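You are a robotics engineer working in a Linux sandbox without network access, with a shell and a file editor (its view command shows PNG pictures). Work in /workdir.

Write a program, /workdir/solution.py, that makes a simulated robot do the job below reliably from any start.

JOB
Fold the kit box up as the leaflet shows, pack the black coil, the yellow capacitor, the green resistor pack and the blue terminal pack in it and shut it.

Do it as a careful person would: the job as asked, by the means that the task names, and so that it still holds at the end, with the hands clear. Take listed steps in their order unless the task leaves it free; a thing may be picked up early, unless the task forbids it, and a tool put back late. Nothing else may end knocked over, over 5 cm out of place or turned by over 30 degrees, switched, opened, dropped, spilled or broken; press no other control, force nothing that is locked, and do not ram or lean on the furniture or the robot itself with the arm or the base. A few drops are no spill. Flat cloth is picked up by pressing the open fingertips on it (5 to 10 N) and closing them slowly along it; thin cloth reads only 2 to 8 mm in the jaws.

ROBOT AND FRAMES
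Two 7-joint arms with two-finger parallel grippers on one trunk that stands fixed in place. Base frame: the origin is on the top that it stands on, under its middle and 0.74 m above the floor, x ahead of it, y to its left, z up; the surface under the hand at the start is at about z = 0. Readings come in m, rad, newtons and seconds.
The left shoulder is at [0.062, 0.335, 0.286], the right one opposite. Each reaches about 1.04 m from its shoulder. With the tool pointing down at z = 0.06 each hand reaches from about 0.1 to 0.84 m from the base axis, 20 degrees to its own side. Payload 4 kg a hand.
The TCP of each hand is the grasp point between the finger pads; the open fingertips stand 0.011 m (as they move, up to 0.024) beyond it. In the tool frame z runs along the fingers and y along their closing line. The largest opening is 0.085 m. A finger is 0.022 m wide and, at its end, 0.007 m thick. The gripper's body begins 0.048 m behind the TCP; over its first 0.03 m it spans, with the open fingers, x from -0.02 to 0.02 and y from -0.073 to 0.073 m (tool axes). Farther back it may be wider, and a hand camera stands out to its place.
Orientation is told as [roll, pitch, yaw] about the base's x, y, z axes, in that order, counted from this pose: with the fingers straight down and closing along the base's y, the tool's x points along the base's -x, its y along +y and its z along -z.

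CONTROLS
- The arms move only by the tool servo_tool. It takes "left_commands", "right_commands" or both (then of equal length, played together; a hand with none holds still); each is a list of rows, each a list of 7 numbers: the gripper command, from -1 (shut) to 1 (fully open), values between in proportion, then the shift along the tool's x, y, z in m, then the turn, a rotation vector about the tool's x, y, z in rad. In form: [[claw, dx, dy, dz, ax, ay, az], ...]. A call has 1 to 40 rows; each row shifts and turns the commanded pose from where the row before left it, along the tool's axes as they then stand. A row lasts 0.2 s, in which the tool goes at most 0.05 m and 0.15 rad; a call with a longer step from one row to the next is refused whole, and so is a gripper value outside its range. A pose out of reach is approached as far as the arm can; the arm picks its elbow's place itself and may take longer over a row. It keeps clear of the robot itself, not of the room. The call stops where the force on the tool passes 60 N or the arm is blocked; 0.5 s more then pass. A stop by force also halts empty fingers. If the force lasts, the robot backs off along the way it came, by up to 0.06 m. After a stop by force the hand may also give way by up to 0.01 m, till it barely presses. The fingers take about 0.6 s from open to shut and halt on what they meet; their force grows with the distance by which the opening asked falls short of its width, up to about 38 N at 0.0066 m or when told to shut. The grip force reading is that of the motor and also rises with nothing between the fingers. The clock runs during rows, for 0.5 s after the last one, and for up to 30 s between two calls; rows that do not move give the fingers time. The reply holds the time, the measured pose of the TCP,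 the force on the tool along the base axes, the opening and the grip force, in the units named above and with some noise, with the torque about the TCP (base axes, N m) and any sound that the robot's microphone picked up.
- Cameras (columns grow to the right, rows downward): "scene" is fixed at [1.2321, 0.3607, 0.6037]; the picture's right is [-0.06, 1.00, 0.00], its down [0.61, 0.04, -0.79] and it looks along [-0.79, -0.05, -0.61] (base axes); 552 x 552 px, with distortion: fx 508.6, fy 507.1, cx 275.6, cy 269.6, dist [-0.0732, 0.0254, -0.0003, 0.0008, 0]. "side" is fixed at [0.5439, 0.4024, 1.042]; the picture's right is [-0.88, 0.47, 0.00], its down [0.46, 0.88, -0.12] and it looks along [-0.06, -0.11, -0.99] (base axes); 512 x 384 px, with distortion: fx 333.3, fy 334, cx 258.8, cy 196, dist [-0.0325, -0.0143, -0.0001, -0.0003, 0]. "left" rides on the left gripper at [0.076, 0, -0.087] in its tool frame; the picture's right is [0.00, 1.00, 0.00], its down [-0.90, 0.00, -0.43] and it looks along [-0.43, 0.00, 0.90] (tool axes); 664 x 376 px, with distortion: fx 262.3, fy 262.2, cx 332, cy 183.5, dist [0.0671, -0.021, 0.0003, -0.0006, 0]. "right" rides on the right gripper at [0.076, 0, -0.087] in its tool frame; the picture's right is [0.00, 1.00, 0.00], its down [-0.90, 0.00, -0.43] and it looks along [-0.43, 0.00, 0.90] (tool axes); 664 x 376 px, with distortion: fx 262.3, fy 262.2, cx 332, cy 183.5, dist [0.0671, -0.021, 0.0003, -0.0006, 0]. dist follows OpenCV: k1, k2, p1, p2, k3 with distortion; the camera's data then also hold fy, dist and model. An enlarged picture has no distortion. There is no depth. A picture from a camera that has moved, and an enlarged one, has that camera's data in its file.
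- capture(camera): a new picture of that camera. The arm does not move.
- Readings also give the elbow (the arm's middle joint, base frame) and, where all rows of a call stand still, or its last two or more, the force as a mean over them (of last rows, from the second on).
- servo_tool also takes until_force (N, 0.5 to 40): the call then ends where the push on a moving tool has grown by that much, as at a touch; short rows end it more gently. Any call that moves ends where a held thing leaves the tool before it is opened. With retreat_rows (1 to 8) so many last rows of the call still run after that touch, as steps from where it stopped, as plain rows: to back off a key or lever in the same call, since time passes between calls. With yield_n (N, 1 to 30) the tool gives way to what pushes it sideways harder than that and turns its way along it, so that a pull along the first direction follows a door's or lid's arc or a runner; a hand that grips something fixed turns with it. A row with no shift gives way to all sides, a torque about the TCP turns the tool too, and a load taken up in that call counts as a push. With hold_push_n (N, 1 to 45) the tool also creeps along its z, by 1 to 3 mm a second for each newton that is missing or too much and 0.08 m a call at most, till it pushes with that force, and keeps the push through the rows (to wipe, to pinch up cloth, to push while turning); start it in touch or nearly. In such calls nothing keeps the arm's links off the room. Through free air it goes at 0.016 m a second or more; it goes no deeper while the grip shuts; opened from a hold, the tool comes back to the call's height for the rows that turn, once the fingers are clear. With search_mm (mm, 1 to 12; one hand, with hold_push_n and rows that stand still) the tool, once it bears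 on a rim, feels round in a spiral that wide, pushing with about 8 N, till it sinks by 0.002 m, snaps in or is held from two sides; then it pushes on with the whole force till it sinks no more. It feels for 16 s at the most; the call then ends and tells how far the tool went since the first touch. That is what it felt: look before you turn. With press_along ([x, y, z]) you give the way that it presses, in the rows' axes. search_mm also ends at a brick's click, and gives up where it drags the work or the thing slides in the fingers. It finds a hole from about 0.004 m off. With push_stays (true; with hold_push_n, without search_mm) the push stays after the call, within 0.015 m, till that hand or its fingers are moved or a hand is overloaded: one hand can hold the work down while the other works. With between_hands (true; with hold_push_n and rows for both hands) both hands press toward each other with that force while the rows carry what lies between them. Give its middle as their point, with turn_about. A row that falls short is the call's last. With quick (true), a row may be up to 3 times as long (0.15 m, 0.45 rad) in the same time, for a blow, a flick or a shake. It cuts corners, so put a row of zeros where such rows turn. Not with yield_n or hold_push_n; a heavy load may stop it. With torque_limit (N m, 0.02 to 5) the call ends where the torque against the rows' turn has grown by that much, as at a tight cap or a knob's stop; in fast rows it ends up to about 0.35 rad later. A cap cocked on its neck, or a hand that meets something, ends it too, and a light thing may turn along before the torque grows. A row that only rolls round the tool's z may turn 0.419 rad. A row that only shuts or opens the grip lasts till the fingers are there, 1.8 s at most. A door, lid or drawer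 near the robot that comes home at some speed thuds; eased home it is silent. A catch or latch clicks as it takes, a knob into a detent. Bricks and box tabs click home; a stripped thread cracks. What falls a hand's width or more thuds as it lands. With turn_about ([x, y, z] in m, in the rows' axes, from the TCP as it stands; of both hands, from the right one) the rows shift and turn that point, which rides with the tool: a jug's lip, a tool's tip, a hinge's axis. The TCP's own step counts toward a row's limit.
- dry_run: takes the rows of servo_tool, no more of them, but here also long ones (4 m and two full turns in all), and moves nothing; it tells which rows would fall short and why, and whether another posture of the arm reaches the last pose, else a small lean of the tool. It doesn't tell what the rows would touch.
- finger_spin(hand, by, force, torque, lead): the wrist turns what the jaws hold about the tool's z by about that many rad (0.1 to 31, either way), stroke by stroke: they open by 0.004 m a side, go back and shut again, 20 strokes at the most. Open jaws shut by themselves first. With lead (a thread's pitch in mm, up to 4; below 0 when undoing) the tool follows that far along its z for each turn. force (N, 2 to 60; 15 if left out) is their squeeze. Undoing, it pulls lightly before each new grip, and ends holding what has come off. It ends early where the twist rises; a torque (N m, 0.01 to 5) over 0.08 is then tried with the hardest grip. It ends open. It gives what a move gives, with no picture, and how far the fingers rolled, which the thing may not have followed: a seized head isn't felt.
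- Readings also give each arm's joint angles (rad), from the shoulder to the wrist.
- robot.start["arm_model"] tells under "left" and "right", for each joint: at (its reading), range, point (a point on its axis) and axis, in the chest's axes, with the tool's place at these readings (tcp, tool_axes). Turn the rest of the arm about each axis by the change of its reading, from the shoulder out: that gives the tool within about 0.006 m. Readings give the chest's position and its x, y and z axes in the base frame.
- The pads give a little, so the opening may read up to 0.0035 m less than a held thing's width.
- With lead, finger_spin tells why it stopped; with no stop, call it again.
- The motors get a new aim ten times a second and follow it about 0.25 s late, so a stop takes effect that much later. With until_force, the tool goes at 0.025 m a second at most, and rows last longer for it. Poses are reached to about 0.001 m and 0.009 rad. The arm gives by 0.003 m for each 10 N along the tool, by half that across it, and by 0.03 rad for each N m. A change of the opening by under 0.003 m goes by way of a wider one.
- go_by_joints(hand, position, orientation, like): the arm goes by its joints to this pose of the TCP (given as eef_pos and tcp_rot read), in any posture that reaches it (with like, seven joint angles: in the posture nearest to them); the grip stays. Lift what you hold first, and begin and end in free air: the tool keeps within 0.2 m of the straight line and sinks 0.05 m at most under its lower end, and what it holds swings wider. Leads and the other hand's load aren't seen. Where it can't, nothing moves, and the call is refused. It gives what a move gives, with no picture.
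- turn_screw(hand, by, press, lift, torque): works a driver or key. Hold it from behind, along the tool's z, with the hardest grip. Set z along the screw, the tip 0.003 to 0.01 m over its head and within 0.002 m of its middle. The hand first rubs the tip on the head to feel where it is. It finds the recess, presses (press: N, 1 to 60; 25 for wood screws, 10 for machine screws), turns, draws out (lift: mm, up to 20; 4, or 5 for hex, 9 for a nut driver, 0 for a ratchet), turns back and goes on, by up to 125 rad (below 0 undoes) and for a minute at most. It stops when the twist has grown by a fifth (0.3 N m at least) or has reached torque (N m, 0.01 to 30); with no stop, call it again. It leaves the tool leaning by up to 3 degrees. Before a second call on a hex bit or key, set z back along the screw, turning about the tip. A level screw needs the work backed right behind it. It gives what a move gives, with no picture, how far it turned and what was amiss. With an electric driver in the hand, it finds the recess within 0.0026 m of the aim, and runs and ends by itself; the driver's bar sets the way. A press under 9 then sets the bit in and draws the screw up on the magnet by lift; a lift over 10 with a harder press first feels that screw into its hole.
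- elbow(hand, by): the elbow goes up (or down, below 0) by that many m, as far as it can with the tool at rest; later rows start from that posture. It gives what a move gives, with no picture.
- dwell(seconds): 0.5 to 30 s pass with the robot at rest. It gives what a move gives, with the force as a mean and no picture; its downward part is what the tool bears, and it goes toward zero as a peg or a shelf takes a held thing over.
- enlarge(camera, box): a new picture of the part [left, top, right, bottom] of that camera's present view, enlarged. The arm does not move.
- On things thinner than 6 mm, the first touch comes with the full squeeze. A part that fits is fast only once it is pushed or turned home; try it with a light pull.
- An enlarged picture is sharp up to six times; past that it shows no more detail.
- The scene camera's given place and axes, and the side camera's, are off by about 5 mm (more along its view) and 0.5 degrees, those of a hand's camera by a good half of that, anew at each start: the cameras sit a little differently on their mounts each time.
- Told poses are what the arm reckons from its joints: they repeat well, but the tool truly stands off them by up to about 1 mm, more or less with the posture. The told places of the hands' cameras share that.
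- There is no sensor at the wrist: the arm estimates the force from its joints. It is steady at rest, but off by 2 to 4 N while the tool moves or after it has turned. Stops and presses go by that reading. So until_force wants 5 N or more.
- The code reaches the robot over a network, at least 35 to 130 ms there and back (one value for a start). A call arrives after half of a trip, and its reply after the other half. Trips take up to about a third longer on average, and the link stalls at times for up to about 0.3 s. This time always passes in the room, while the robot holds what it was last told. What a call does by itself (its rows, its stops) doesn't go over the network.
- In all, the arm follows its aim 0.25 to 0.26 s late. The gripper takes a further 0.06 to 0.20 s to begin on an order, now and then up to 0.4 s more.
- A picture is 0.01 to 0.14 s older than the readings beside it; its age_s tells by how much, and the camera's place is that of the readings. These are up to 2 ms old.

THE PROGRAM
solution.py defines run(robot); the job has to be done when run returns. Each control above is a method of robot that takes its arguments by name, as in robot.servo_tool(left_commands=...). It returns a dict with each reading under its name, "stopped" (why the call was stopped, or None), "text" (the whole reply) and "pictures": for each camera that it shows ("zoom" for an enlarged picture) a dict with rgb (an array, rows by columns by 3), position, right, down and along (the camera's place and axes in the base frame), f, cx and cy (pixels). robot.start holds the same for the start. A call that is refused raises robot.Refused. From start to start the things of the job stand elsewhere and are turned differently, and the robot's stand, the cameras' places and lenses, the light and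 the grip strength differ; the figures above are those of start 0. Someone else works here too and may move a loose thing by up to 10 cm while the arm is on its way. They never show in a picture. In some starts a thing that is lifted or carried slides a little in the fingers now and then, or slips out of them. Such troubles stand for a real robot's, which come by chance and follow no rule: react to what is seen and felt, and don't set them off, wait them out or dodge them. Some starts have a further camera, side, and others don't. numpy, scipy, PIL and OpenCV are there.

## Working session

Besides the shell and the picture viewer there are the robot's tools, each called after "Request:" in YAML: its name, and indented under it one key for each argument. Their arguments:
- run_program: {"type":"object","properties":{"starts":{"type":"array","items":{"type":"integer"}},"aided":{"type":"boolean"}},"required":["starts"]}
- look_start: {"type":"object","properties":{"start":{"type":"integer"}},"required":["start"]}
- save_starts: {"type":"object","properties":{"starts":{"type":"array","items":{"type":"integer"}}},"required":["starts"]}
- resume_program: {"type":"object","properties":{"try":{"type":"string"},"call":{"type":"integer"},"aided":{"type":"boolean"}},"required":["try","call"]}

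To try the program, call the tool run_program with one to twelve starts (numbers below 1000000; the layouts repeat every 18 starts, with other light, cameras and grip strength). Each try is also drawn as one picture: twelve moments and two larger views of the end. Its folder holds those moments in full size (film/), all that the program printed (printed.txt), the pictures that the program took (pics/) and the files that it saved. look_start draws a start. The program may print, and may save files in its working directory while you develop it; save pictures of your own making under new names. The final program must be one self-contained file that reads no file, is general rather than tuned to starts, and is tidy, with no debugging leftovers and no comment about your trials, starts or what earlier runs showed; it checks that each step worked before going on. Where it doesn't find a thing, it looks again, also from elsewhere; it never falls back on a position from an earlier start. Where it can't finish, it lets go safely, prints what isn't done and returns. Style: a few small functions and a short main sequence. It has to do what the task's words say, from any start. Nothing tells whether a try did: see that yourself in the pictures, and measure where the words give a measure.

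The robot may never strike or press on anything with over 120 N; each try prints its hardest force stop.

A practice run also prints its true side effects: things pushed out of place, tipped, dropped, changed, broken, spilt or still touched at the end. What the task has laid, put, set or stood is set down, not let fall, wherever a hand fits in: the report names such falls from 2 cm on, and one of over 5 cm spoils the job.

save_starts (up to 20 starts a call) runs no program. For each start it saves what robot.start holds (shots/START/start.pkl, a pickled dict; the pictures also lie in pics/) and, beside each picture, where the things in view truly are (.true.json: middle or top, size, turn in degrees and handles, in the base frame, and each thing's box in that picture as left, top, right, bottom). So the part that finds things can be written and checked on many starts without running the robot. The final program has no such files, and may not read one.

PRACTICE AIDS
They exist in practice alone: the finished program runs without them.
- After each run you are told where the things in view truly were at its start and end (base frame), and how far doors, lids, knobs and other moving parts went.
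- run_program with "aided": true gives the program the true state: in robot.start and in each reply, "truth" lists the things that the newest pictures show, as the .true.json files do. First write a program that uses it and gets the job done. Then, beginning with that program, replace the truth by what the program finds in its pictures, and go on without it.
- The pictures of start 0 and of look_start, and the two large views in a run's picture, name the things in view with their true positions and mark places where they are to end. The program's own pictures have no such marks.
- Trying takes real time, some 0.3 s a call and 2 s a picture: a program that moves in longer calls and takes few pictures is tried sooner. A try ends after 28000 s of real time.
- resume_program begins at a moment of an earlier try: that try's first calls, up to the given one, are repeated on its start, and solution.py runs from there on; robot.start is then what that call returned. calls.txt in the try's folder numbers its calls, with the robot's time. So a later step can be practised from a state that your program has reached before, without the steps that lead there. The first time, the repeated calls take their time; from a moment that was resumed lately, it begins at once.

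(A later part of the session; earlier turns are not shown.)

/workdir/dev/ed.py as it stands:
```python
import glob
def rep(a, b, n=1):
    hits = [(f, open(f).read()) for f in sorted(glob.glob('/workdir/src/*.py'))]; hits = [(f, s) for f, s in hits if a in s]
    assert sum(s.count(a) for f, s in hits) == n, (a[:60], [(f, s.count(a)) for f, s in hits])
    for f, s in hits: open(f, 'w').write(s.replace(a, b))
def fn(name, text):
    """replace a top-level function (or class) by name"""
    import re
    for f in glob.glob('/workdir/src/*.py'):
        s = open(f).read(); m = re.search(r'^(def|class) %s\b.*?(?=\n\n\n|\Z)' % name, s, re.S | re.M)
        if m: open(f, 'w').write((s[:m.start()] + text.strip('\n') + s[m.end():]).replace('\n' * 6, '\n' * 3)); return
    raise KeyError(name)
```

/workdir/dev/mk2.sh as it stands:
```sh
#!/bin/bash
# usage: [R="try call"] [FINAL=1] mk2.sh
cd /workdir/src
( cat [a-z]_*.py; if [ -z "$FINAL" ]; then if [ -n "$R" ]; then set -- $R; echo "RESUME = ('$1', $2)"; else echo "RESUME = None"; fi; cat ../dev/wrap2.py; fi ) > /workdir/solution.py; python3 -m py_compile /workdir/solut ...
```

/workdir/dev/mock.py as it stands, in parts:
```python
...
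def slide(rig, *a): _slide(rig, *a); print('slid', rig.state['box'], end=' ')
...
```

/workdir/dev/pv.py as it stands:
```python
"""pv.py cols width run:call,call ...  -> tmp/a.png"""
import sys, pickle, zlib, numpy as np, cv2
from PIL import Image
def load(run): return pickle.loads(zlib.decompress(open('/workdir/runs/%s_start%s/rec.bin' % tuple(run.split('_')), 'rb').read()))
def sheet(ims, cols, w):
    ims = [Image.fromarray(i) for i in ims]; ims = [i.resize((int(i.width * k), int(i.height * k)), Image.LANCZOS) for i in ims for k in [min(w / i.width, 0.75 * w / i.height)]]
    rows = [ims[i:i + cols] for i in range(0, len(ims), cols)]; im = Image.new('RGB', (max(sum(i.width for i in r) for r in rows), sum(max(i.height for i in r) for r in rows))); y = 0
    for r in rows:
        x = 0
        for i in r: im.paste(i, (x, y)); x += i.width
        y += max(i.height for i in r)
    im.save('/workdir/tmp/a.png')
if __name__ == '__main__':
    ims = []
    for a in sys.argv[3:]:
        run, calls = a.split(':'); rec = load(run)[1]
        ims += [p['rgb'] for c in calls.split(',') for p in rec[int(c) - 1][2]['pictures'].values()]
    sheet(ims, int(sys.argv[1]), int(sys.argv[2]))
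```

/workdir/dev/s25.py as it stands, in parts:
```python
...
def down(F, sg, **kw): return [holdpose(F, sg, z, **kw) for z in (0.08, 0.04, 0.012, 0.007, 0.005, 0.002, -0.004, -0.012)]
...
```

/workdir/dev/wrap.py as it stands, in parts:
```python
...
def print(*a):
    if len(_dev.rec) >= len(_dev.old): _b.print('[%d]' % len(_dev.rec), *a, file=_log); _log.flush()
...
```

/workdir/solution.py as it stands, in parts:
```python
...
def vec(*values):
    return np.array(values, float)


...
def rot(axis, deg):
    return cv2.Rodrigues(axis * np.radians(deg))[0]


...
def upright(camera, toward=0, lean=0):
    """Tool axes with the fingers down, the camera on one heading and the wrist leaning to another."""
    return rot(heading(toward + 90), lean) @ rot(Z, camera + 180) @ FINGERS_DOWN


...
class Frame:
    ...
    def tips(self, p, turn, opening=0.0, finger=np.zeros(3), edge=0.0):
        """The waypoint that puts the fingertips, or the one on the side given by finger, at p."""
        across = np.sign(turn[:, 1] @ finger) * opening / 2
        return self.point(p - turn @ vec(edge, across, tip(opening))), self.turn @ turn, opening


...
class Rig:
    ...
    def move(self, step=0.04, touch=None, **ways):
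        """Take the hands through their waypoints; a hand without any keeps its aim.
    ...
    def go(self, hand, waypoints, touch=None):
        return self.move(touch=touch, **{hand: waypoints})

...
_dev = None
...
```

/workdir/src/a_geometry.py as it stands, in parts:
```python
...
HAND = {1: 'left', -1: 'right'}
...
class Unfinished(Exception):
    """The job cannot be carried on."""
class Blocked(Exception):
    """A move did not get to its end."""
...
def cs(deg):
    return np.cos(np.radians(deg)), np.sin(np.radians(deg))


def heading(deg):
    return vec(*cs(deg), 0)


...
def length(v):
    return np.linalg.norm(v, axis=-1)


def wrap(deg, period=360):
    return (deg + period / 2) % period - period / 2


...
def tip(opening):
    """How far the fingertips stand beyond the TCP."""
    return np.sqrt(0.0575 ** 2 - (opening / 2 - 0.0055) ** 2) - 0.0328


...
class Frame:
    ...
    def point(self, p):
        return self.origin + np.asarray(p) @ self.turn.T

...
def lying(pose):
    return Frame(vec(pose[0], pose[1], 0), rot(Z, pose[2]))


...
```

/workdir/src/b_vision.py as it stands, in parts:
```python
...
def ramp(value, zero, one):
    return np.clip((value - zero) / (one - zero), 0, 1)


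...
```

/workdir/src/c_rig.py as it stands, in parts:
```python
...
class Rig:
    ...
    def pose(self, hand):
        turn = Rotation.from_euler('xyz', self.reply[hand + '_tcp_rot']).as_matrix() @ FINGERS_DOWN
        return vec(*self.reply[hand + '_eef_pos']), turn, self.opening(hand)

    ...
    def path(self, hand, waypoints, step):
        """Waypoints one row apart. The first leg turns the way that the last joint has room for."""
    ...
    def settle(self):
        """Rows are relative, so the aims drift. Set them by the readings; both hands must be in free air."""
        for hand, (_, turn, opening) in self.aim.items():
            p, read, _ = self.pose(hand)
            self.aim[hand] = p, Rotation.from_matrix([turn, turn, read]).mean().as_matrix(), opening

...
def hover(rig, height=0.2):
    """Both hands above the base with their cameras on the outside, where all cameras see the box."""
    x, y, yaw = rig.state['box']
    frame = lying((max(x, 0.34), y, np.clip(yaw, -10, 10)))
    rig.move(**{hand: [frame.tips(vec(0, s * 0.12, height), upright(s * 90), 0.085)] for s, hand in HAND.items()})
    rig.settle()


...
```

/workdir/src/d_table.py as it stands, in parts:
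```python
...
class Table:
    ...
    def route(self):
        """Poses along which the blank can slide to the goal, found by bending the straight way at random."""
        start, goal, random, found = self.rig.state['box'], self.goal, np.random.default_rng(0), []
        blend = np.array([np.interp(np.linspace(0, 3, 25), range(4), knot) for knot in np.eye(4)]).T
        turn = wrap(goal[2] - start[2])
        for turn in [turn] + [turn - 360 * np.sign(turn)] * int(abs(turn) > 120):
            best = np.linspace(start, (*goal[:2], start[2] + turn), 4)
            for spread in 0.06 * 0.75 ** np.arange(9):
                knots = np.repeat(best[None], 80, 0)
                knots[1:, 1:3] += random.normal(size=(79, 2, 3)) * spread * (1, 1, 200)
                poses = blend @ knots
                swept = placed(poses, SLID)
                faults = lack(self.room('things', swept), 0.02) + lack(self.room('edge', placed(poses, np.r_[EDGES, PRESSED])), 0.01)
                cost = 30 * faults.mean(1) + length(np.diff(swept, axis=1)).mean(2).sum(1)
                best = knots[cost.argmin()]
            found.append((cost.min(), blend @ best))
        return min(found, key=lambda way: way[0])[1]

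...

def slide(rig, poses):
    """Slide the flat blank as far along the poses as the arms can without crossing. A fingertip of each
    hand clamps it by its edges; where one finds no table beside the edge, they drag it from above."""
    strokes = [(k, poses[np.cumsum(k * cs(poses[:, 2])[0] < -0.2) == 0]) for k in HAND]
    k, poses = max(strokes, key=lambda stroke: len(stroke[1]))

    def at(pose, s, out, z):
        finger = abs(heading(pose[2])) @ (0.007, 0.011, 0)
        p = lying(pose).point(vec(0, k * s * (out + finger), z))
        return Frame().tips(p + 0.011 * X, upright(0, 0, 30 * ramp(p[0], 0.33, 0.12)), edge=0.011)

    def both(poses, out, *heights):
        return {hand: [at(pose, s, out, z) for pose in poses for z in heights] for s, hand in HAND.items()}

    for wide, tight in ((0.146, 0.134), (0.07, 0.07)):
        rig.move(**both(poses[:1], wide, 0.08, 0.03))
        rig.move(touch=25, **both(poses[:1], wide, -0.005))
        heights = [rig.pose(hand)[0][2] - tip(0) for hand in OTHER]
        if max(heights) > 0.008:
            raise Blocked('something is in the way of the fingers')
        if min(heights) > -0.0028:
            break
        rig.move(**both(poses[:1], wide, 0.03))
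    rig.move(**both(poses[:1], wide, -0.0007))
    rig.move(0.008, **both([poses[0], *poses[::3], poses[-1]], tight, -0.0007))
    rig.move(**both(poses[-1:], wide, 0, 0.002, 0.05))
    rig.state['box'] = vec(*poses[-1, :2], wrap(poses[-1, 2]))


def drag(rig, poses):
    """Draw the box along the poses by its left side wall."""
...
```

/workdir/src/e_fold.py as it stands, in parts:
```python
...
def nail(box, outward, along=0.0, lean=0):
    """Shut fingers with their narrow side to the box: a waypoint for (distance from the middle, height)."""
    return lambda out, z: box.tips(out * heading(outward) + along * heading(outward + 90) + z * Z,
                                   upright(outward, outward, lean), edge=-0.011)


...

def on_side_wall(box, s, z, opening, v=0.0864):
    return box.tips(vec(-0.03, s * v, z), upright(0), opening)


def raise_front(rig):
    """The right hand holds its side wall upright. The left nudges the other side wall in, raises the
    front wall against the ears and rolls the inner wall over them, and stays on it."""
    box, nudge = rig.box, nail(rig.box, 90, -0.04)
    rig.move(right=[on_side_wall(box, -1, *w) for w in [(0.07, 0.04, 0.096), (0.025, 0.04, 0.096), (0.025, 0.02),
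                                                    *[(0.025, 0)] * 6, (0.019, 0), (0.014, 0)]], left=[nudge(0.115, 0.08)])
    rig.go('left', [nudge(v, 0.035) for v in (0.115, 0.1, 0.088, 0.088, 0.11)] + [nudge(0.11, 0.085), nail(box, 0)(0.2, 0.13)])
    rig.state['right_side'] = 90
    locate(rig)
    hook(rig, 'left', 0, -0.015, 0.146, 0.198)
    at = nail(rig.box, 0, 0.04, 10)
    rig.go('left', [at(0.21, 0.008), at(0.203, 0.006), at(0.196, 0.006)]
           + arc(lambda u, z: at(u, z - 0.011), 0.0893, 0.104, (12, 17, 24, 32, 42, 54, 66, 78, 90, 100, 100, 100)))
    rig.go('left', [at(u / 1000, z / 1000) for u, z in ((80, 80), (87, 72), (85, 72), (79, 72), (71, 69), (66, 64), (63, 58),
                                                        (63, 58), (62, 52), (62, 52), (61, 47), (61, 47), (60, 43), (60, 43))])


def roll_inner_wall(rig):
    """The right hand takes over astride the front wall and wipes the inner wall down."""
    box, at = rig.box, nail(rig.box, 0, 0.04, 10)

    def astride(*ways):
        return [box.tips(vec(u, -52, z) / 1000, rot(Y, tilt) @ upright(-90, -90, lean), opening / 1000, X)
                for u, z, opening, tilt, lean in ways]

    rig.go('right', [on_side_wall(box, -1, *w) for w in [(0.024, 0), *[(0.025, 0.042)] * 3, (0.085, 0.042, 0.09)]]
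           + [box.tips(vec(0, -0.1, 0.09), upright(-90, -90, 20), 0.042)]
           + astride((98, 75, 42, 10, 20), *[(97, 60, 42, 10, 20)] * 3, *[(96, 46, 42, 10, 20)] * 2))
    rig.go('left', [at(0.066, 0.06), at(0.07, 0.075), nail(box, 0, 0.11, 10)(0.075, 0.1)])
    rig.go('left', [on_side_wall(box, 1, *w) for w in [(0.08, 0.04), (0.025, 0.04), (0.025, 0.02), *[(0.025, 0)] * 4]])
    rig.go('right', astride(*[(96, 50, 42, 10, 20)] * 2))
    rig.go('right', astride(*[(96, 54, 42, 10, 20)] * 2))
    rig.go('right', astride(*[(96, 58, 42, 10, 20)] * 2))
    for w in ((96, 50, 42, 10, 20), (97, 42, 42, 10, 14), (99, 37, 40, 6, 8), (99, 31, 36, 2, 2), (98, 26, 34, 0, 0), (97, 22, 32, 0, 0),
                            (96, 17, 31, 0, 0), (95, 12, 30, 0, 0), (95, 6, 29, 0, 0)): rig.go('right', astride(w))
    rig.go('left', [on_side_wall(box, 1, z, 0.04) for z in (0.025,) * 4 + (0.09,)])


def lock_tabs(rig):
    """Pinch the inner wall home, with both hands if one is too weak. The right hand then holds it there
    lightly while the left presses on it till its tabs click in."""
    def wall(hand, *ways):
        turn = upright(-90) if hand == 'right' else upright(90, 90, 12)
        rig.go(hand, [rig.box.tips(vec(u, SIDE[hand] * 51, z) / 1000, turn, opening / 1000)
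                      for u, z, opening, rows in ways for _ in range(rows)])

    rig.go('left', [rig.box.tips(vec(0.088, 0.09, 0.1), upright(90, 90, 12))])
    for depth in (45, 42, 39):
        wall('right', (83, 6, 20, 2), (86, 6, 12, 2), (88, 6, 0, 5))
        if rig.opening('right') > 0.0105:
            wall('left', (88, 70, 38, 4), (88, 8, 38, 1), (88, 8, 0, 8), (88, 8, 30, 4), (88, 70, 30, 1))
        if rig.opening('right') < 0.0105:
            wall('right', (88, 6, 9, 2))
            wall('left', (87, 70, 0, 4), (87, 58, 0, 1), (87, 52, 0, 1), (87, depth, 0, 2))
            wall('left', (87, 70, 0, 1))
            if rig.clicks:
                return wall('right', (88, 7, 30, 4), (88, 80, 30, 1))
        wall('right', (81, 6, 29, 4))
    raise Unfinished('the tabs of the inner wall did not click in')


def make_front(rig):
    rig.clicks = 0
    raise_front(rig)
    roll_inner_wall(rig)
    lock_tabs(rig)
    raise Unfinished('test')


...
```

Request:
resume_program:
  try: "044_start71"
  call: 125
  aided: true

```text
start 71: the program ran to its end; ended at 278 s after 27 calls; force stops 0; side effects: none; picture: runs/045_start71/film.png
truly, at the start (base frame, m): kit box middle [0.5, 0.187, 0.002], turned 58.0 degrees; black coil middle [0.738, 0.192, 0.011], turned -125.0 degrees; kit box inside top [0.499, 0.188, 0.003], turned 58.0 degrees; yellow capacitor middle [0.818, 0.229, 0.011], turned -68.0 degrees; green resistor pack middle [0.761, 0.088, 0.009], turned -79.0 degrees; blue terminal pack middle [0.835, 0.062, 0.011], turned 114.0 degrees; leaflet middle [0.34, -0.135, 0.133], turned -164.0 degrees; kit box right back ear middle [0.459, 0.343, 0.002], turned to 0.0 degrees (shut 90.0, open 0.0); kit box right lid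 wing middle [0.355, 0.395, 0.002], turned to 0.0 degrees (shut 90.0, open 0.0); kit box right side middle [0.559, 0.282, 0.002], turned to 0.0 degrees (shut 90.0, open 0.0); kit box back wall middle [0.4, 0.248, 0.002], turned to -0.0 degrees (shut 90.0, open 0.0); kit box lid middle [0.305, 0.306, 0.002], turned to 0.0 degrees (shut 90.0, open 0.0); kit box left front ear middle [0.542, 0.03, 0.002], turned to -0.0 degrees (shut 90.0, open 0.0); kit box left side middle [0.442, 0.091, 0.002], turned to 0.0 degrees (shut 90.0, open 0.0); kit box lid flap middle [0.213, 0.363, 0.002], turned to 0.0 degrees (shut 90.0, open 0.0); kit box right front ear middle [0.659, 0.221, 0.002], turned to -0.0 degrees (shut 90.0, open 0.0)
truly, at the end (base frame, m): kit box middle [0.487, 0.228, 0.002], turned 66.0 degrees; black coil middle [0.751, 0.3, 0.011], turned -124.0 degrees; kit box inside top [0.486, 0.229, 0.003], turned 66.0 degrees; yellow capacitor middle [0.818, 0.229, 0.011], turned -68.0 degrees; green resistor pack middle [0.75, 0.0, 0.009], turned -71.0 degrees; blue terminal pack middle [0.835, 0.062, 0.011], turned 114.0 degrees; kit box wall top middle [0.568, 0.192, 0.053], turned to 81.4 degrees (shut 90.0, open 0.0); kit box left front ear middle [0.544, 0.139, 0.028], turned to 89.6 degrees (shut 90.0, open 0.0); kit box right front ear middle [0.592, 0.245, 0.028], turned to 89.6 degrees (shut 90.0, open 0.0); kit box inner wall middle [0.564, 0.193, 0.028], turned to 97.7 degrees (shut 90.0, open 0.0); kit box front wall middle [0.571, 0.191, 0.027], turned to 89.5 degrees (shut 90.0, open 0.0); kit box left side middle [0.451, 0.149, 0.027], turned to 88.8 degrees (shut 90.0, open 0.0); kit box right side middle [0.523, 0.308, 0.027], turned to 88.8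 degrees (shut 90.0, open 0.0); kit box right back ear middle [0.428, 0.319, 0.028], turned to 82.9 degrees (shut 90.0, open 0.0); kit box left back ear middle [0.38, 0.212, 0.028], turned to 83.3 degrees (shut 90.0, open 0.0); kit box back wall middle [0.38, 0.276, 0.002], turned to 0.0 degrees (shut 90.0, open 0.0)
truly, parts that move: kit box right back ear turns from 90 (shut) to 0 (open) degrees: 0 at the start, -8.6 to 83.6 on the way, 82.9 at the end; kit box right lid wing turns from 90 (shut) to 0 (open) degrees: 0 at the start, 0 to 0 on the way, 0 at the end; kit box right side turns from 90 (shut) to 0 (open) degrees: 0 at the start, -0.1 to 90.5 on the way, 88.8 at the end; kit box back wall turns from 90 (shut) to 0 (open) degrees: -0 at the start, -2 to 0.2 on the way, 0 at the end; kit box lid turns from 90 (shut) to 0 (open) degrees: 0 at the start, -0.1 to 0 on the way, -0.1 at the end; kit box left front ear turns from 90 (shut) to 0 (open) degrees: -0 at the start, -10.1 to 106.8 on the way, 89.6 at the end; kit box left side turns from 90 (shut) to 0 (open) degrees: 0 at the start, 0 to 90.4 on the way, 88.8 at the end; kit box lid flap turns from 90 (shut) to 0 (open) degrees: 0 at the start, 0 to 0 on the way, 0 at the end
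Stopped: test. Not done: lock the front wall, crease the lid, pack the parts, shut the box.
```

```bash
cd /workdir; cut -c1-200 $(ls -d runs/* | tail -1)/log.txt
```

```text
[125] 224s roll_inner_wall:8 L0 F0,1,23 R42 F-2,-1,7 | top=81 rfe=97 ls=88
[126] 234s roll_inner_wall:11 L0 F1,-1,1 R42 F-2,-0,6 | 
[127] 238s roll_inner_wall:12 L3 F2,3,1 R42 F-2,-2,6 | inner=13 lfe=90
[128] 239s roll_inner_wall:13 L3 F1,3,1 R42 F-2,-2,4 | rs=88
[129] 240s roll_inner_wall:14 L3 F1,2,1 R42 F-0,-1,4 | rfe=94 top=75 front=88
[130] 241s roll_inner_wall:15 L3 F2,1,0 R42 F-1,-0,2 | box(480,227,1 y-24 t0) top=70
[131] 241s roll_inner_wall:17 L3 F1,1,0 R42 F-1,-0,6 | top=78
[132] 242s roll_inner_wall:17 L3 F1,1,1 R42 F-2,-1,7 | top=88
[133] 244s roll_inner_wall:17 L3 F0,-1,0 R40 F-3,-0,8 | rfe=89 top=92 inner=20
[134] 245s roll_inner_wall:17 L3 F1,-0,-0 R37 F-3,1,6 | top=90 inner=41
[135] 246s roll_inner_wall:17 L3 F3,-1,-0 R35 F-4,0,5 | box(483,227,2 y-23 t0) top=96
[136] 248s roll_inner_wall:17 L3 F3,-1,-0 R32 F-2,0,7 | inner=47
[137] 249s roll_inner_wall:17 L3 F4,-1,-0 R32 F-3,0,6 | inner=52
[138] 250s roll_inner_wall:17 L3 F3,-0,-1 R30 F-4,1,3 | inner=56
[139] 251s roll_inner_wall:17 L3 F4,-2,-0 R29 F-2,0,3 | inner=62
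[140] 253s roll_inner_wall:18 L40 F1,1,-0 R30 F-0,-1,4 | box(486,225,2 y-23 t0) inner=60
[141] 256s lock_tabs:8 L0 F1,1,0 R30 F-1,-1,4 | 
[142] 258s wall:2 L0 F1,0,0 R9 F-4,-2,7 | box(486,228,2 y-24 t0) inner=108 top=72
[143] 260s wall:2 L0 F1,0,-0 R9 F-2,-2,4 | inner=103 top=77
[144] 262s wall:2 L0 F-7,1,19 R10 F1,-1,3 | 
[145] 264s wall:2 L0 F1,0,1 R9 F-1,-2,3 | 
[146] 266s wall:2 L0 F1,1,1 R30 F-1,-2,2 | inner=100
[147] 268s wall:2 L0 F0,0,0 R9 F-1,-1,3 | 
[148] 270s wall:2 L0 F0,0,1 R10 F-1,-3,2 | top=80
[149] 272s wall:2 L0 F-6,1,23 R10 F2,-1,1 heard:click, click | 
[150] 273s wall:2 L0 F1,1,-1 R10 F-1,-2,2 | 
[151] 275s wall:2 L0 F1,0,1 R30 F-1,-0,2 | inner=98
[152] 278s rise:3 L61 F-0,-0,0 R60 F-2,-2,0 | 
```

```bash
cd /workdir/src; PYTHONPATH=../dev python3 - <<'E'
from ed import *
fn('on_side_wall','''def on_side_wall(box, s, *ways):
    """Waypoints astride a side wall, each given in mm as (distance from the middle, height, opening)."""
    return [box.tips(vec(-30, s * v, z) / 1000, upright(0), opening / 1000) for v, z, opening in ways]
''')
rep("""    rig.move(right=[on_side_wall(box, -1, *w) for w in [(0.07, 0.04, 0.096), (0.025, 0.04, 0.096), (0.025, 0.02),
                                                    *[(0.025, 0)] * 6, (0.019, 0), (0.014, 0)]], left=[nudge(0.115, 0.08)])
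""","""    rig.move(right=on_side_wall(box, -1, (96, 70, 40), (96, 25, 40), (86.4, 25, 20), *[(86.4, 25, 0)] * 6,
                                (86.4, 19, 0), (86.4, 14, 0)), left=[nudge(0.115, 0.08)])
""")
fn('roll_inner_wall','''def roll_inner_wall(rig):
    """The right hand takes over astride the front wall and wipes the inner wall down. The left holds
    its side wall upright meanwhile, so that its ear does not jam under the inner wall."""
    box, at = rig.box, nail(rig.box, 0, 0.04, 10)

    def astride(*ways):
        return [box.tips(vec(u, -52, z) / 1000, rot(Y, tilt) @ upright(-90, -90, lean), opening / 1000, X)
                for u, z, opening, tilt, lean in ways]

    rig.go('right', on_side_wall(box, -1, (86.4, 24, 0), *[(86.4, 25, 42)] * 3, (90, 85, 42))
           + [box.tips(vec(0, -0.1, 0.09), upright(-90, -90, 20), 0.055)]
           + astride((110, 75, 55, 10, 20), *[(110, 58, 55, 10, 20)] * 3, (109, 44, 55, 10, 20), (102, 45, 48, 10, 20),
                     *[(96, 46, 42, 10, 20)] * 2))
    rig.go('left', [at(0.066, 0.06), at(0.07, 0.075), nail(box, 0, 0.11, 10)(0.075, 0.1)]
           + on_side_wall(box, 1, (88, 80, 40), (88, 70, 40), (88, 25, 40), (86.4, 25, 20), *[(86.4, 25, 0)] * 5))
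    rig.go('right', astride(*[(96, 50, 42, 10, 20)] * 3, (97, 42, 42, 10, 14), (99, 37, 40, 6, 8), (99, 31, 36, 2, 2),
                            (98, 26, 34, 0, 0), (97, 22, 32, 0, 0), (96, 17, 31, 0, 0), (95, 12, 30, 0, 0), (95, 6, 29, 0, 0)))
    rig.go('left', on_side_wall(box, 1, *[(86.4, 25, 40)] * 4, (86.4, 90, 40)))
''')
rep("for depth in (45, 42, 39):","for depth in (43, 40, 38, 38):")
rep("""            if rig.clicks:
                return wall('right', (88, 7, 30, 4), (88, 80, 30, 1))
""","""        if rig.clicks:
            return wall('right', (88, 7, 30, 4), (88, 80, 30, 1))
""")
E
cd ..; R="044_start71 151" dev/mk2.sh; python3 - <<'E'
import re
s=open('/workdir/solution.py').read()
s=s.replace("def make_front(rig):","""_new=roll_inner_wall
def roll_inner_wall(rig):
    if len(_dev.rec) > 140: return _new(rig)
    ns=dict(globals()); exec(open('/workdir/keep/src044/e_fold.py').read(), ns); ns['roll_inner_wall'](rig)
def make_front(rig):""")
open('/workdir/solution.py','w').write(s)
E
```

```text
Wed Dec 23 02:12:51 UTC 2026
```

Request:
resume_program:
  try: "044_start71"
  call: 151
  aided: true

```text
start 71: the program ran to its end; ended at 324 s after 11 calls; force stops 1, the hardest at 60 N; side effects: none; picture: runs/046_start71/film.png
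truly, at the start (base frame, m): kit box middle [0.5, 0.187, 0.002], turned 58.0 degrees; black coil middle [0.738, 0.192, 0.011], turned -125.0 degrees; kit box inside top [0.499, 0.188, 0.003], turned 58.0 degrees; yellow capacitor middle [0.818, 0.229, 0.011], turned -68.0 degrees; green resistor pack middle [0.761, 0.088, 0.009], turned -79.0 degrees; blue terminal pack middle [0.835, 0.062, 0.011], turned 114.0 degrees; leaflet middle [0.34, -0.135, 0.133], turned -164.0 degrees; kit box right back ear middle [0.459, 0.343, 0.002], turned to 0.0 degrees (shut 90.0, open 0.0); kit box right lid wing middle [0.355, 0.395, 0.002], turned to 0.0 degrees (shut 90.0, open 0.0); kit box right side middle [0.559, 0.282, 0.002], turned to 0.0 degrees (shut 90.0, open 0.0); kit box back wall middle [0.4, 0.248, 0.002], turned to -0.0 degrees (shut 90.0, open 0.0); kit box lid middle [0.305, 0.306, 0.002], turned to 0.0 degrees (shut 90.0, open 0.0); kit box left front ear middle [0.542, 0.03, 0.002], turned to -0.0 degrees (shut 90.0, open 0.0); kit box left side middle [0.442, 0.091, 0.002], turned to 0.0 degrees (shut 90.0, open 0.0); kit box lid flap middle [0.213, 0.363, 0.002], turned to 0.0 degrees (shut 90.0, open 0.0); kit box right front ear middle [0.659, 0.221, 0.002], turned to -0.0 degrees (shut 90.0, open 0.0)
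truly, at the end (base frame, m): kit box middle [0.472, 0.244, 0.002], turned 65.0 degrees; black coil middle [0.751, 0.3, 0.011], turned -124.0 degrees; kit box inside top [0.47, 0.245, 0.003], turned 65.0 degrees; yellow capacitor middle [0.818, 0.229, 0.011], turned -68.0 degrees; green resistor pack middle [0.75, 0.0, 0.009], turned -71.0 degrees; blue terminal pack middle [0.835, 0.062, 0.011], turned 114.0 degrees; kit box wall top middle [0.551, 0.206, 0.053], turned to 81.9 degrees (shut 90.0, open 0.0); kit box left front ear middle [0.527, 0.154, 0.028], turned to 89.6 degrees (shut 90.0, open 0.0); kit box right front ear middle [0.576, 0.258, 0.028], turned to 89.6 degrees (shut 90.0, open 0.0); kit box inner wall middle [0.548, 0.208, 0.028], turned to 97.2 degrees (shut 90.0, open 0.0); kit box front wall middle [0.554, 0.205, 0.027], turned to 89.5 degrees (shut 90.0, open 0.0); kit box right side middle [0.509, 0.323, 0.027], turned to 88.8 degrees (shut 90.0, open 0.0); kit box left side middle [0.434, 0.166, 0.027], turned to 88.8 degrees (shut 90.0, open 0.0); kit box right back ear middle [0.414, 0.337, 0.028], turned to 82.8 degrees (shut 90.0, open 0.0); kit box left back ear middle [0.364, 0.231, 0.028], turned to 83.2 degrees (shut 90.0, open 0.0); kit box back wall middle [0.366, 0.295, 0.002], turned to -0.0 degrees (shut 90.0, open 0.0)
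truly, parts that move: kit box right back ear turns from 90 (shut) to 0 (open) degrees: 0 at the start, 0 to 83.3 on the way, 82.8 at the end; kit box right lid wing turns from 90 (shut) to 0 (open) degrees: 0 at the start, 0 to 0 on the way, 0 at the end; kit box right side turns from 90 (shut) to 0 (open) degrees: 0 at the start, 0 to 91.8 on the way, 88.8 at the end; kit box back wall turns from 90 (shut) to 0 (open) degrees: -0 at the start, -1.8 to 0.2 on the way, -0 at the end; kit box lid turns from 90 (shut) to 0 (open) degrees: 0 at the start, -0.7 to 0.1 on the way, 0 at the end; kit box left front ear turns from 90 (shut) to 0 (open) degrees: -0 at the start, -0 to 89.6 on the way, 89.6 at the end; kit box left side turns from 90 (shut) to 0 (open) degrees: 0 at the start, 0 to 90.5 on the way, 88.8 at the end; kit box lid flap turns from 90 (shut) to 0 (open) degrees: 0 at the start, 0 to 0 on the way, 0 at the end
make_front was broken off: stopped in row 8 (right hand): the force on the tool passed its limit at 60 N (the readings are from after the stop); the commanded pose is now the measured one
Stopped: test. Not done: lock the front wall, crease the lid, pack the parts, shut the box.
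```

```bash
cd /workdir; cut -c1-200 $(ls -d runs/* | tail -1)/log.txt
```

```text
[151] 279s raise_front:13 L0 F1,-2,21 R3 F-3,-4,17 | top=94 lfe=110 front=80 ls=91
[152] 299s roll_inner_wall:9 L0 F0,-1,21 R43 F3,-1,0 | inner=12
[153] 304s roll_inner_wall:13 L3 F0,2,1 R42 F-1,-1,2 | top=90 lfe=89
[154] 307s roll_inner_wall:15 L3 F1,-2,0 R45 F-1,1,3 | inner=53 front=89 top=96
[155] 309s roll_inner_wall:17 L40 F1,1,-1 R30 F-1,-2,2 | box(472,241,2 y-25 t0) inner=59
[156] 312s lock_tabs:8 L0 F0,-0,0 R30 F-2,-2,3 | 
[157] 315s wall:2 L0 F0,-0,1 R9 F-2,-2,6 | box(471,244,2 y-25 t0) inner=108 top=72 ls=88
[158] 316s wall:2 L0 F0,-0,0 R9 F-2,-1,2 | inner=104 top=76
[159] 319s wall:2 L0 F-5,-0,21 R10 F2,0,-1 heard:click, click | inner=98 top=82
[160] 320s wall:2 L0 F0,-1,1 R10 F-1,-0,0 | 
[161] 322s wall:2 L0 F1,-1,1 R30 F-2,-1,1 | 
[162] 324s rise:3 L60 F1,-1,0 R60 F-1,-1,1 | 
```

```bash
cd /workdir/src; PYTHONPATH=../dev python3 - <<'E'
from ed import *
rep("""(97, 42, 42, 10, 14), (99, 37, 40, 6, 8), (99, 31, 36, 2, 2),
                            (98, 26, 34, 0, 0), (97, 22, 32, 0, 0), (96, 17, 31, 0, 0), (95, 12, 30, 0, 0), (95, 6, 29, 0, 0)))""",
"""(97, 42, 42, 10, 14), (97, 37, 38, 6, 8), (101, 31, 38, 2, 2),
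                            (98, 26, 34, 0, 0), (99, 22, 34, 0, 0), (95, 17, 30, 0, 0), (95, 12, 30, 0, 0), (96, 6, 30, 0, 0)))""")
rep("""    raise Unfinished('test')
""","")
E
cd ..; cat > tmp/j.py <<'E'
import sys; sys.path.insert(0,'/workdir/dev')
from pv import load
import numpy as np
np.set_printoptions(precision=2, suppress=True, linewidth=200)
s,rec,_=load(sys.argv[1])
for n in map(int,sys.argv[2:]):
    r=rec[n-1][2] if n else s
    print(n,*[('%s p%s e%s j%s'%(h[0],np.array(r[h+'_eef_pos']),np.array(r[h+'_elbow']),np.degrees(r[h+'_joint angles']).round().astype(int))) for h in ('left','right')])
E
python3 tmp/j.py 044_50 0 8 28 35 36 47 60 65 72 73 84 89 92 94 112 115 117 122 125 128 139 147 150 151
```

```text
0 l p[0.54 0.01 0.31] e[0.3  0.22 0.61] j[ 25  40 -19  50  12  92 140] r p[ 0.43 -0.46  0.34] e[ 0.16 -0.3   0.69] j[  23   14   54   89  -12   83 -148]
8 l p[0.36 0.31 0.31] e[0.06 0.34 0.71] j[  10   -1    6  106    0   74 -114] r p[ 0.36 -0.01  0.31] e[ 0.11 -0.18  0.68] j[  75   21   41   85  -14   80 -123]
28 l p[ 0.19 -0.28  0.1 ] e[0.22 0.02 0.52] j[ 65  56 -31  61  27  69  -8] r p[ 0.36 -0.51  0.37] e[ 0.1  -0.34  0.7 ] j[-10   5  24  90  -2  86 -26]
35 l p[ 0.22 -0.34  0.16] e[ 0.19 -0.03  0.46] j[ 71  67 -29  24  26  92   9] r p[ 0.36 -0.51  0.37] e[ 0.1  -0.34  0.7 ] j[-10   5  24  90  -2  86 -26]
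36 l p[ 0.29 -0.09  0.18] e[0.2  0.17 0.65] j[ 49  31 -19  91  12  60 -58] r p[ 0.33 -0.17  0.26] e[ 0.09 -0.32  0.71] j[  21    4  -10  111    1   65 -118]
47 l p[0.36 0.22 0.21] e[0.12 0.32 0.7 ] j[  18    9   -3  116    1   55 -100] r p[ 0.32 -0.02  0.21] e[ 0.1  -0.18  0.68] j[  77   21   36  103  -14   61 -136]
60 l p[0.36 0.22 0.21] e[0.12 0.32 0.7 ] j[  17    9   -3  116    0   55 -100] r p[ 0.32 -0.02  0.21] e[ 0.11 -0.19  0.68] j[  73   21   31  103  -12   60 -138]
65 l p[ 0.05 -0.14  0.1 ] e[0.32 0.06 0.48] j[ 48  63 -64  83  32  71  95] r p[ 0.36 -0.38  0.37] e[ 0.05 -0.36  0.71] j[ 49  -5  55  98   4  85 -54]
72 l p[ 0.37 -0.33  0.16] e[0.34 0.04 0.42] j[ 47  73 -51  22  24  87  76] r p[ 0.36 -0.38  0.37] e[ 0.05 -0.36  0.71] j[ 49  -5  55  98   4  85 -54]
73 l p[ 0.36 -0.27  0.16] e[0.36 0.11 0.49] j[ 37  61 -50  52  25  70  48] r p[ 0.35 -0.3   0.34] e[ 0.05 -0.36  0.71] j[ 53  -5  43 105   3  78 -80]
84 l p[0.36 0.22 0.21] e[0.12 0.32 0.7 ] j[  19    9   -1  117    0   55 -100] r p[ 0.32 -0.02  0.21] e[ 0.1  -0.18  0.68] j[  77   21   36  103  -14   60 -136]
89 l p[0.08 0.11 0.06] e[0.28 0.21 0.62] j[ 31  37 -26 137 -19  28 -36] r p[0.38 0.09 0.05] e[ 0.23 -0.08  0.58] j[ 56  46   6  88  -6  47 -48]
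92 l p[ 0.11 -0.07  0.03] e[0.27 0.09 0.57] j[ 50  49 -19 105 -18  43 -50] r p[ 0.38 -0.02  0.02] e[ 0.26 -0.13  0.6 ] j[ 47  41   5 107  -5  32 -39]
94 l p[0.36 0.07 0.21] e[0.15 0.23 0.69] j[  51   18   14  104   -5   58 -115] r p[ 0.32 -0.17  0.21] e[ 0.09 -0.28  0.7 ] j[  63    7   35  120   -5   55 -126]
112 l p[ 0.38 -0.07  0.05] e[0.26 0.12 0.59] j[ 47  44  -7  92   7  44 -57] r p[ 0.08 -0.04  0.06] e[ 0.01 -0.    0.54] j[100  51  61 128 -65  77   7]
115 l p[0.4  0.13 0.02] e[0.29 0.22 0.62] j[ 26  38  -6 117  11  25 -41] r p[ 0.23 -0.11  0.03] e[0.1  0.02 0.52] j[ 85  55  67 130 -63  66  26]
117 l p[0.36 0.13 0.21] e[0.14 0.27 0.69] j[  41   14    9  110   -3   56 -111] r p[ 0.32 -0.11  0.21] e[0.04 0.03 0.5 ] j[ 96  58 112 115 -52  94 -74]
122 l p[0.44 0.1  0.05] e[0.3  0.22 0.62] j[ 25  38  -8 106   9  36 -39] r p[ 0.2  -0.1   0.06] e[ 0.09 -0.    0.55] j[ 87  50  68 128 -58  69  20]
125 l p[0.38 0.05 0.05] e[0.27 0.19 0.62] j[ 35  37  -8 109   8  34 -48] r p[ 0.26 -0.05  0.06] e[0.06 0.01 0.54] j[ 91  53  70 120 -60  68  13]
128 l p[ 0.33 -0.01  0.03] e[0.34 0.2  0.58] j[ 27  47 -37 108  44  40 -91] r p[ 0.19 -0.1   0.03] e[0.1  0.01 0.53] j[ 85  54  63 130 -62  68  23]
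139 l p[0.36 0.08 0.21] e[0.15 0.24 0.69] j[  47   17    8  105   -3   58 -117] r p[ 0.32 -0.16  0.21] e[ 0.1 -0.3  0.7] j[  43    7   11  118   -2   54 -131]
147 l p[0.35 0.   0.05] e[0.39 0.26 0.54] j[ 14  54 -58 107  57  55 -99] r p[ 0.21 -0.08  0.06] e[ 0.24 -0.19  0.64] j[ 39  33  -7 124 -15  37 -32]
150 l p[ 0.33 -0.01  0.03] e[0.47 0.27 0.34] j[  10   84  -90  107   84   88 -117] r p[ 0.19 -0.09  0.03] e[ 0.27 -0.18  0.62] j[ 37  38 -10 127 -18  32 -30]
151 l p[ 0.33 -0.01  0.06] e[0.47 0.27 0.36] j[  10   81  -93  106   81   90 -117] r p[ 0.19 -0.09  0.03] e[ 0.27 -0.18  0.62] j[ 37  38 -10 127 -18  32 -30]
```

View /workdir/runs/044_start50/film.png

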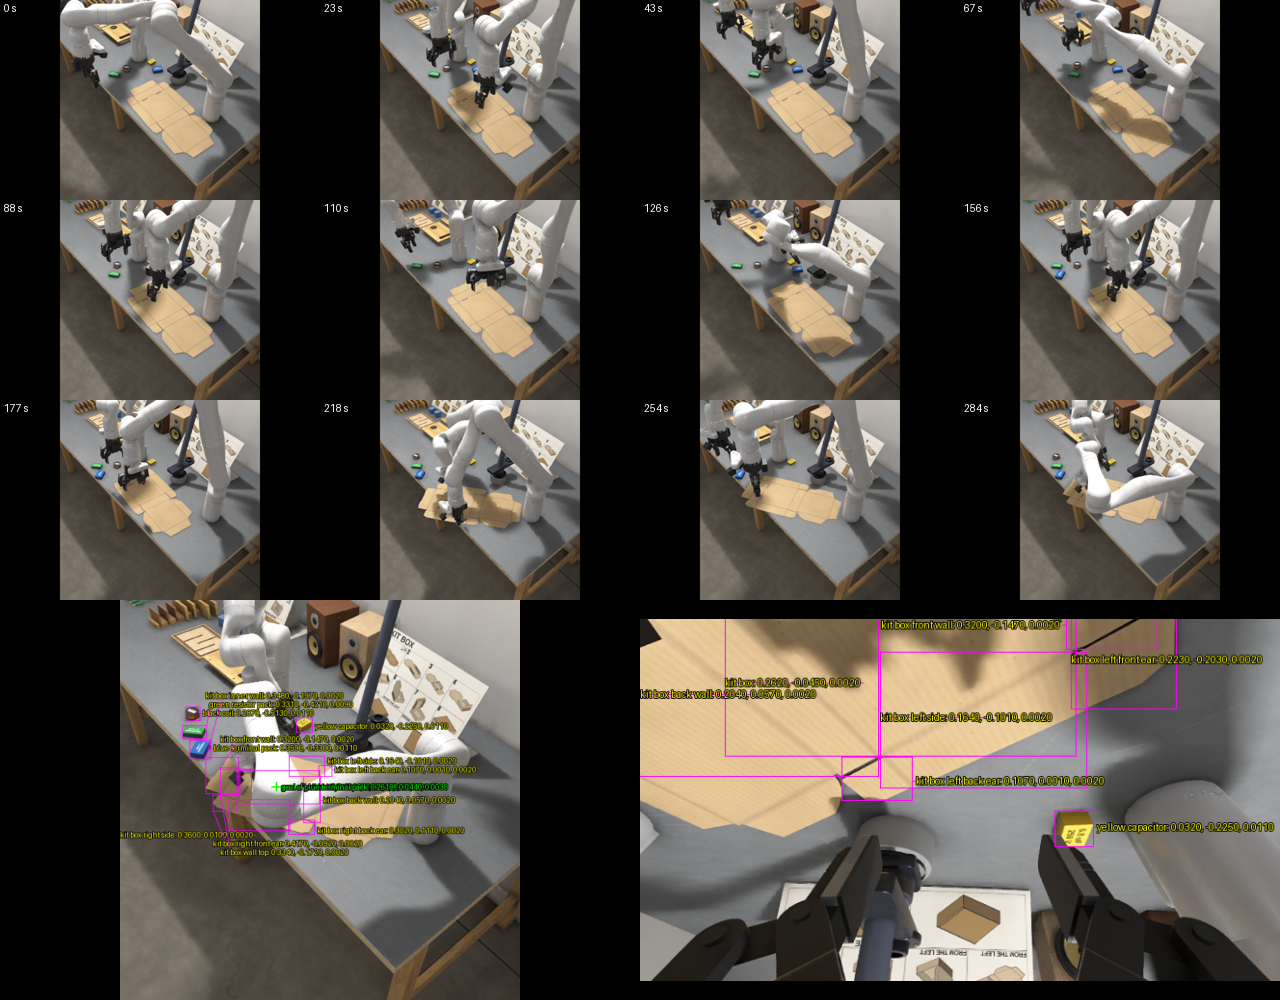

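```bash
cd /workdir/src; PYTHONPATH=../dev python3 - <<'E'
from ed import *
fn('hover','''def hover(rig):
    """Both hands above the base with their cameras on the outside, where all cameras see the box.
    A hand that has reached far across comes back first."""
    x, y, yaw = rig.state['box']
    frame = lying((max(x, 0.34), y, np.clip(yaw, -10, 10)))
    ways = {hand: [frame.tips(vec(0, s * 0.12, 0.2), upright(s * 90), 0.085)] for s, hand in HAND.items()}
    for s, hand in HAND.items():
        if s * (rig.aim[hand][0][1] - y) < -0.12:
            rig.go(hand, ways[hand])
    rig.move(**ways)
    rig.settle()
''')
rep("""                cost = 30 * faults.mean(1) + length(np.diff(swept, axis=1)).mean(2).sum(1)
""","""                cost = ((1 + 100 * faults[:, 1:]) * length(np.diff(swept, axis=1)).mean(2)).sum(1)
""")
fn('slide','''def slide(rig, poses):
    """Slide the flat blank as far along the poses as the arms can without crossing. A fingertip of each
    hand clamps it by its edges; where one finds no table beside the edge, they drag it from above."""
    strokes = [(k, poses[np.cumsum(k * cs(poses[:, 2])[0] < -0.2) == 0]) for k in HAND]
    k, poses = max(strokes, key=lambda stroke: len(stroke[1]))
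    out = dict.fromkeys(HAND, 0.146)

    def at(pose, s, inward, z):
        finger = abs(heading(pose[2])) @ (0.007, 0.011, 0)
        p = lying(pose).point(vec(0, k * s * (out[s] - inward + finger), z))
        return Frame().tips(p + 0.011 * X, upright(0, 0, 30 * ramp(p[0], 0.33, 0.12)), edge=0.011)

    def both(poses, inward, *heights):
        return {hand: [at(pose, s, inward, z) for pose in poses for z in heights] for s, hand in HAND.items()}

    for squeeze in (0.012, 0):
        rig.move(**both(poses[:1], 0, 0.08, 0.03))
        rig.move(touch=25, **both(poses[:1], 0, -0.005))
        heights = {s: rig.pose(hand)[0][2] - tip(0) for s, hand in HAND.items()}
        if max(heights.values()) > 0.008:
            raise Blocked('something is in the way of the fingers')
        if min(heights.values()) > -0.0028:
            break
        rig.move(**both(poses[:1], 0, 0.03))
        out = {s: 0.125 if z > -0.0028 else 0.07 for s, z in heights.items()}
    rig.move(**both(poses[:1], 0, -0.0007))
    rig.move(0.008, **both([poses[0], *poses[::3], poses[-1]], squeeze, -0.0007))
    rig.move(**both(poses[-1:], 0, 0, 0.002, 0.05))
    rig.state['box'] = vec(*poses[-1, :2], wrap(poses[-1, 2]))
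''')
E
cd ..; sed -i 's/\[:14\]))$/[:60]))/' dev/mock.py; grep -n "hover(rig, " src/*.py; python3 dev/mock.py 14 10 5 17 9
```

```text
14  goal [  0.3    0.01 -36.  ] black r 151>136/25 [ 0.33  -0.405] green r 126>112/15 [ 0.285 -0.51 ] blue  r 65>61/-15 [ 0.33 -0.6 ] slid [  0.232  -0.061 -79.422] slid [  0.3    0.01 -36.  ] black r -14>-79/0 [0.306 0.073] yello l -176>-79/15 [ 0.331 -0.035] green r -68>11/0 [0.277 0.013] blue  r -41>11/0 [0.376 0.032] 
    506 s, 143 calls, 126 pics, cpu 23; take right j4 142, take right j7 179, carry right j4 156, carry right j7 173, take right pole overlap -4, carry right pole overlap -4, hover hands overlap -1, pinned right j7 212, hook right j7 181, bend_side right j7 181, hover right j7 220, hook right j4 141, bend_ears right j7 203, bend_ears right pole overlap -9, raise_front right j7 211, roll_inner_w right j4 145, tip_tray right short 8, crease_wings left pole overlap -10, crease_wings left j6 114, set_tray_dow left j6 115, tuck_wings right pole overlap -2, tuck_wings right j7 240, tuck_wings right j4 147, tuck_wings right short 12, tuck_flap right short 13, tuck_flap right j4 144, tuck_flap right j7 200, tuck_flap right pole overlap -10
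10  goal [ 0.45  0.16 -4.  ] black l -2>-0/15 [0.825 0.33 ] blue  l -1>0/15 [0.795 0.135] slid [  0.409   0.113 -83.833] slid [ 0.45  0.16 -4.  ] black l -3>-47/15 [0.436 0.205] yello l 29>-47/15 [0.515 0.124] green l -44>-50/25 [0.675 0.105] green l -52>43/0 [0.446 0.133] blue  l -4>43/15 [0.519 0.199] 
    449 s, 143 calls, 122 pics, cpu 22; 
5  goal [ 0.46  0.17 -4.  ] black l -2>-7/15 [0.825 0.24 ] green l 22>21/25 [0.795 0.015] slid [ 0.46  0.17 -4.  ] black l -6>-46/15 [0.445 0.22 ] yello l 15>-46/15 [0.527 0.141] green l 37>42/35 [0.705 0.12 ] green l 44>44/0 [0.459 0.15 ] blue  l -59>45/15 [0.531 0.218] 
    427 s, 135 calls, 118 pics, cpu 19; set_tray_dow left j6 114
17  goal [  0.48   0.23 -20.  ] black l -7>-3/0 [0.75 0.3 ] green l -76>-71/15 [0.75 0.  ] slid [  0.48   0.23 -20.  ] black l -5>-70/0 [0.474 0.274] yello l -67>-70/15 [0.515 0.167] green l -38>19/15 [0.453 0.202] blue  l -65>-67/25 [0.69  0.075] blue  l -68>18/0 [0.547 0.23 ] 
    436 s, 136 calls, 118 pics, cpu 20; pinned right j7 171, bend_ears right j7 175, raise_front hands overlap 4, tip_tray left j6 130, crease_back left j6 133, crease_wings left j6 139, set_tray_dow left j6 142, tuck_wings hands overlap 29, tuck_wings right short 5, tuck_wings right j6 143, tuck_wings right leaflet overlap 38, tuck_flap right j6 135, tuck_flap right leaflet overlap 31, tuck_flap hands overlap 22, hover right j6 145, hover hands overlap 10, hover right leaflet overlap 6
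9  goal [0.46 0.21 0.  ] black l -7>-5/15 [0.72 0.09] yello l 52>45/0 [0.735 0.33 ] slid [0.46 0.21 0.  ] black l -18>-45/0 [0.426 0.247] yello l 47>-45/0 [0.506 0.167] green l 79>45/0 [0.434 0.172] blue  l -40>45/15 [0.502 0.239] 
    409 s, 130 calls, 111 pics, cpu 18; slide right leaflet overlap -9, tip_tray right leaflet overlap -13, crease_back right leaflet overlap -13, crease_wings right leaflet overlap -13, crease_wings left j6 113, set_tray_dow left j6 115
```

```bash
cd /workdir; dev/mk2.sh
```

```text
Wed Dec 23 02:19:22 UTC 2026
```

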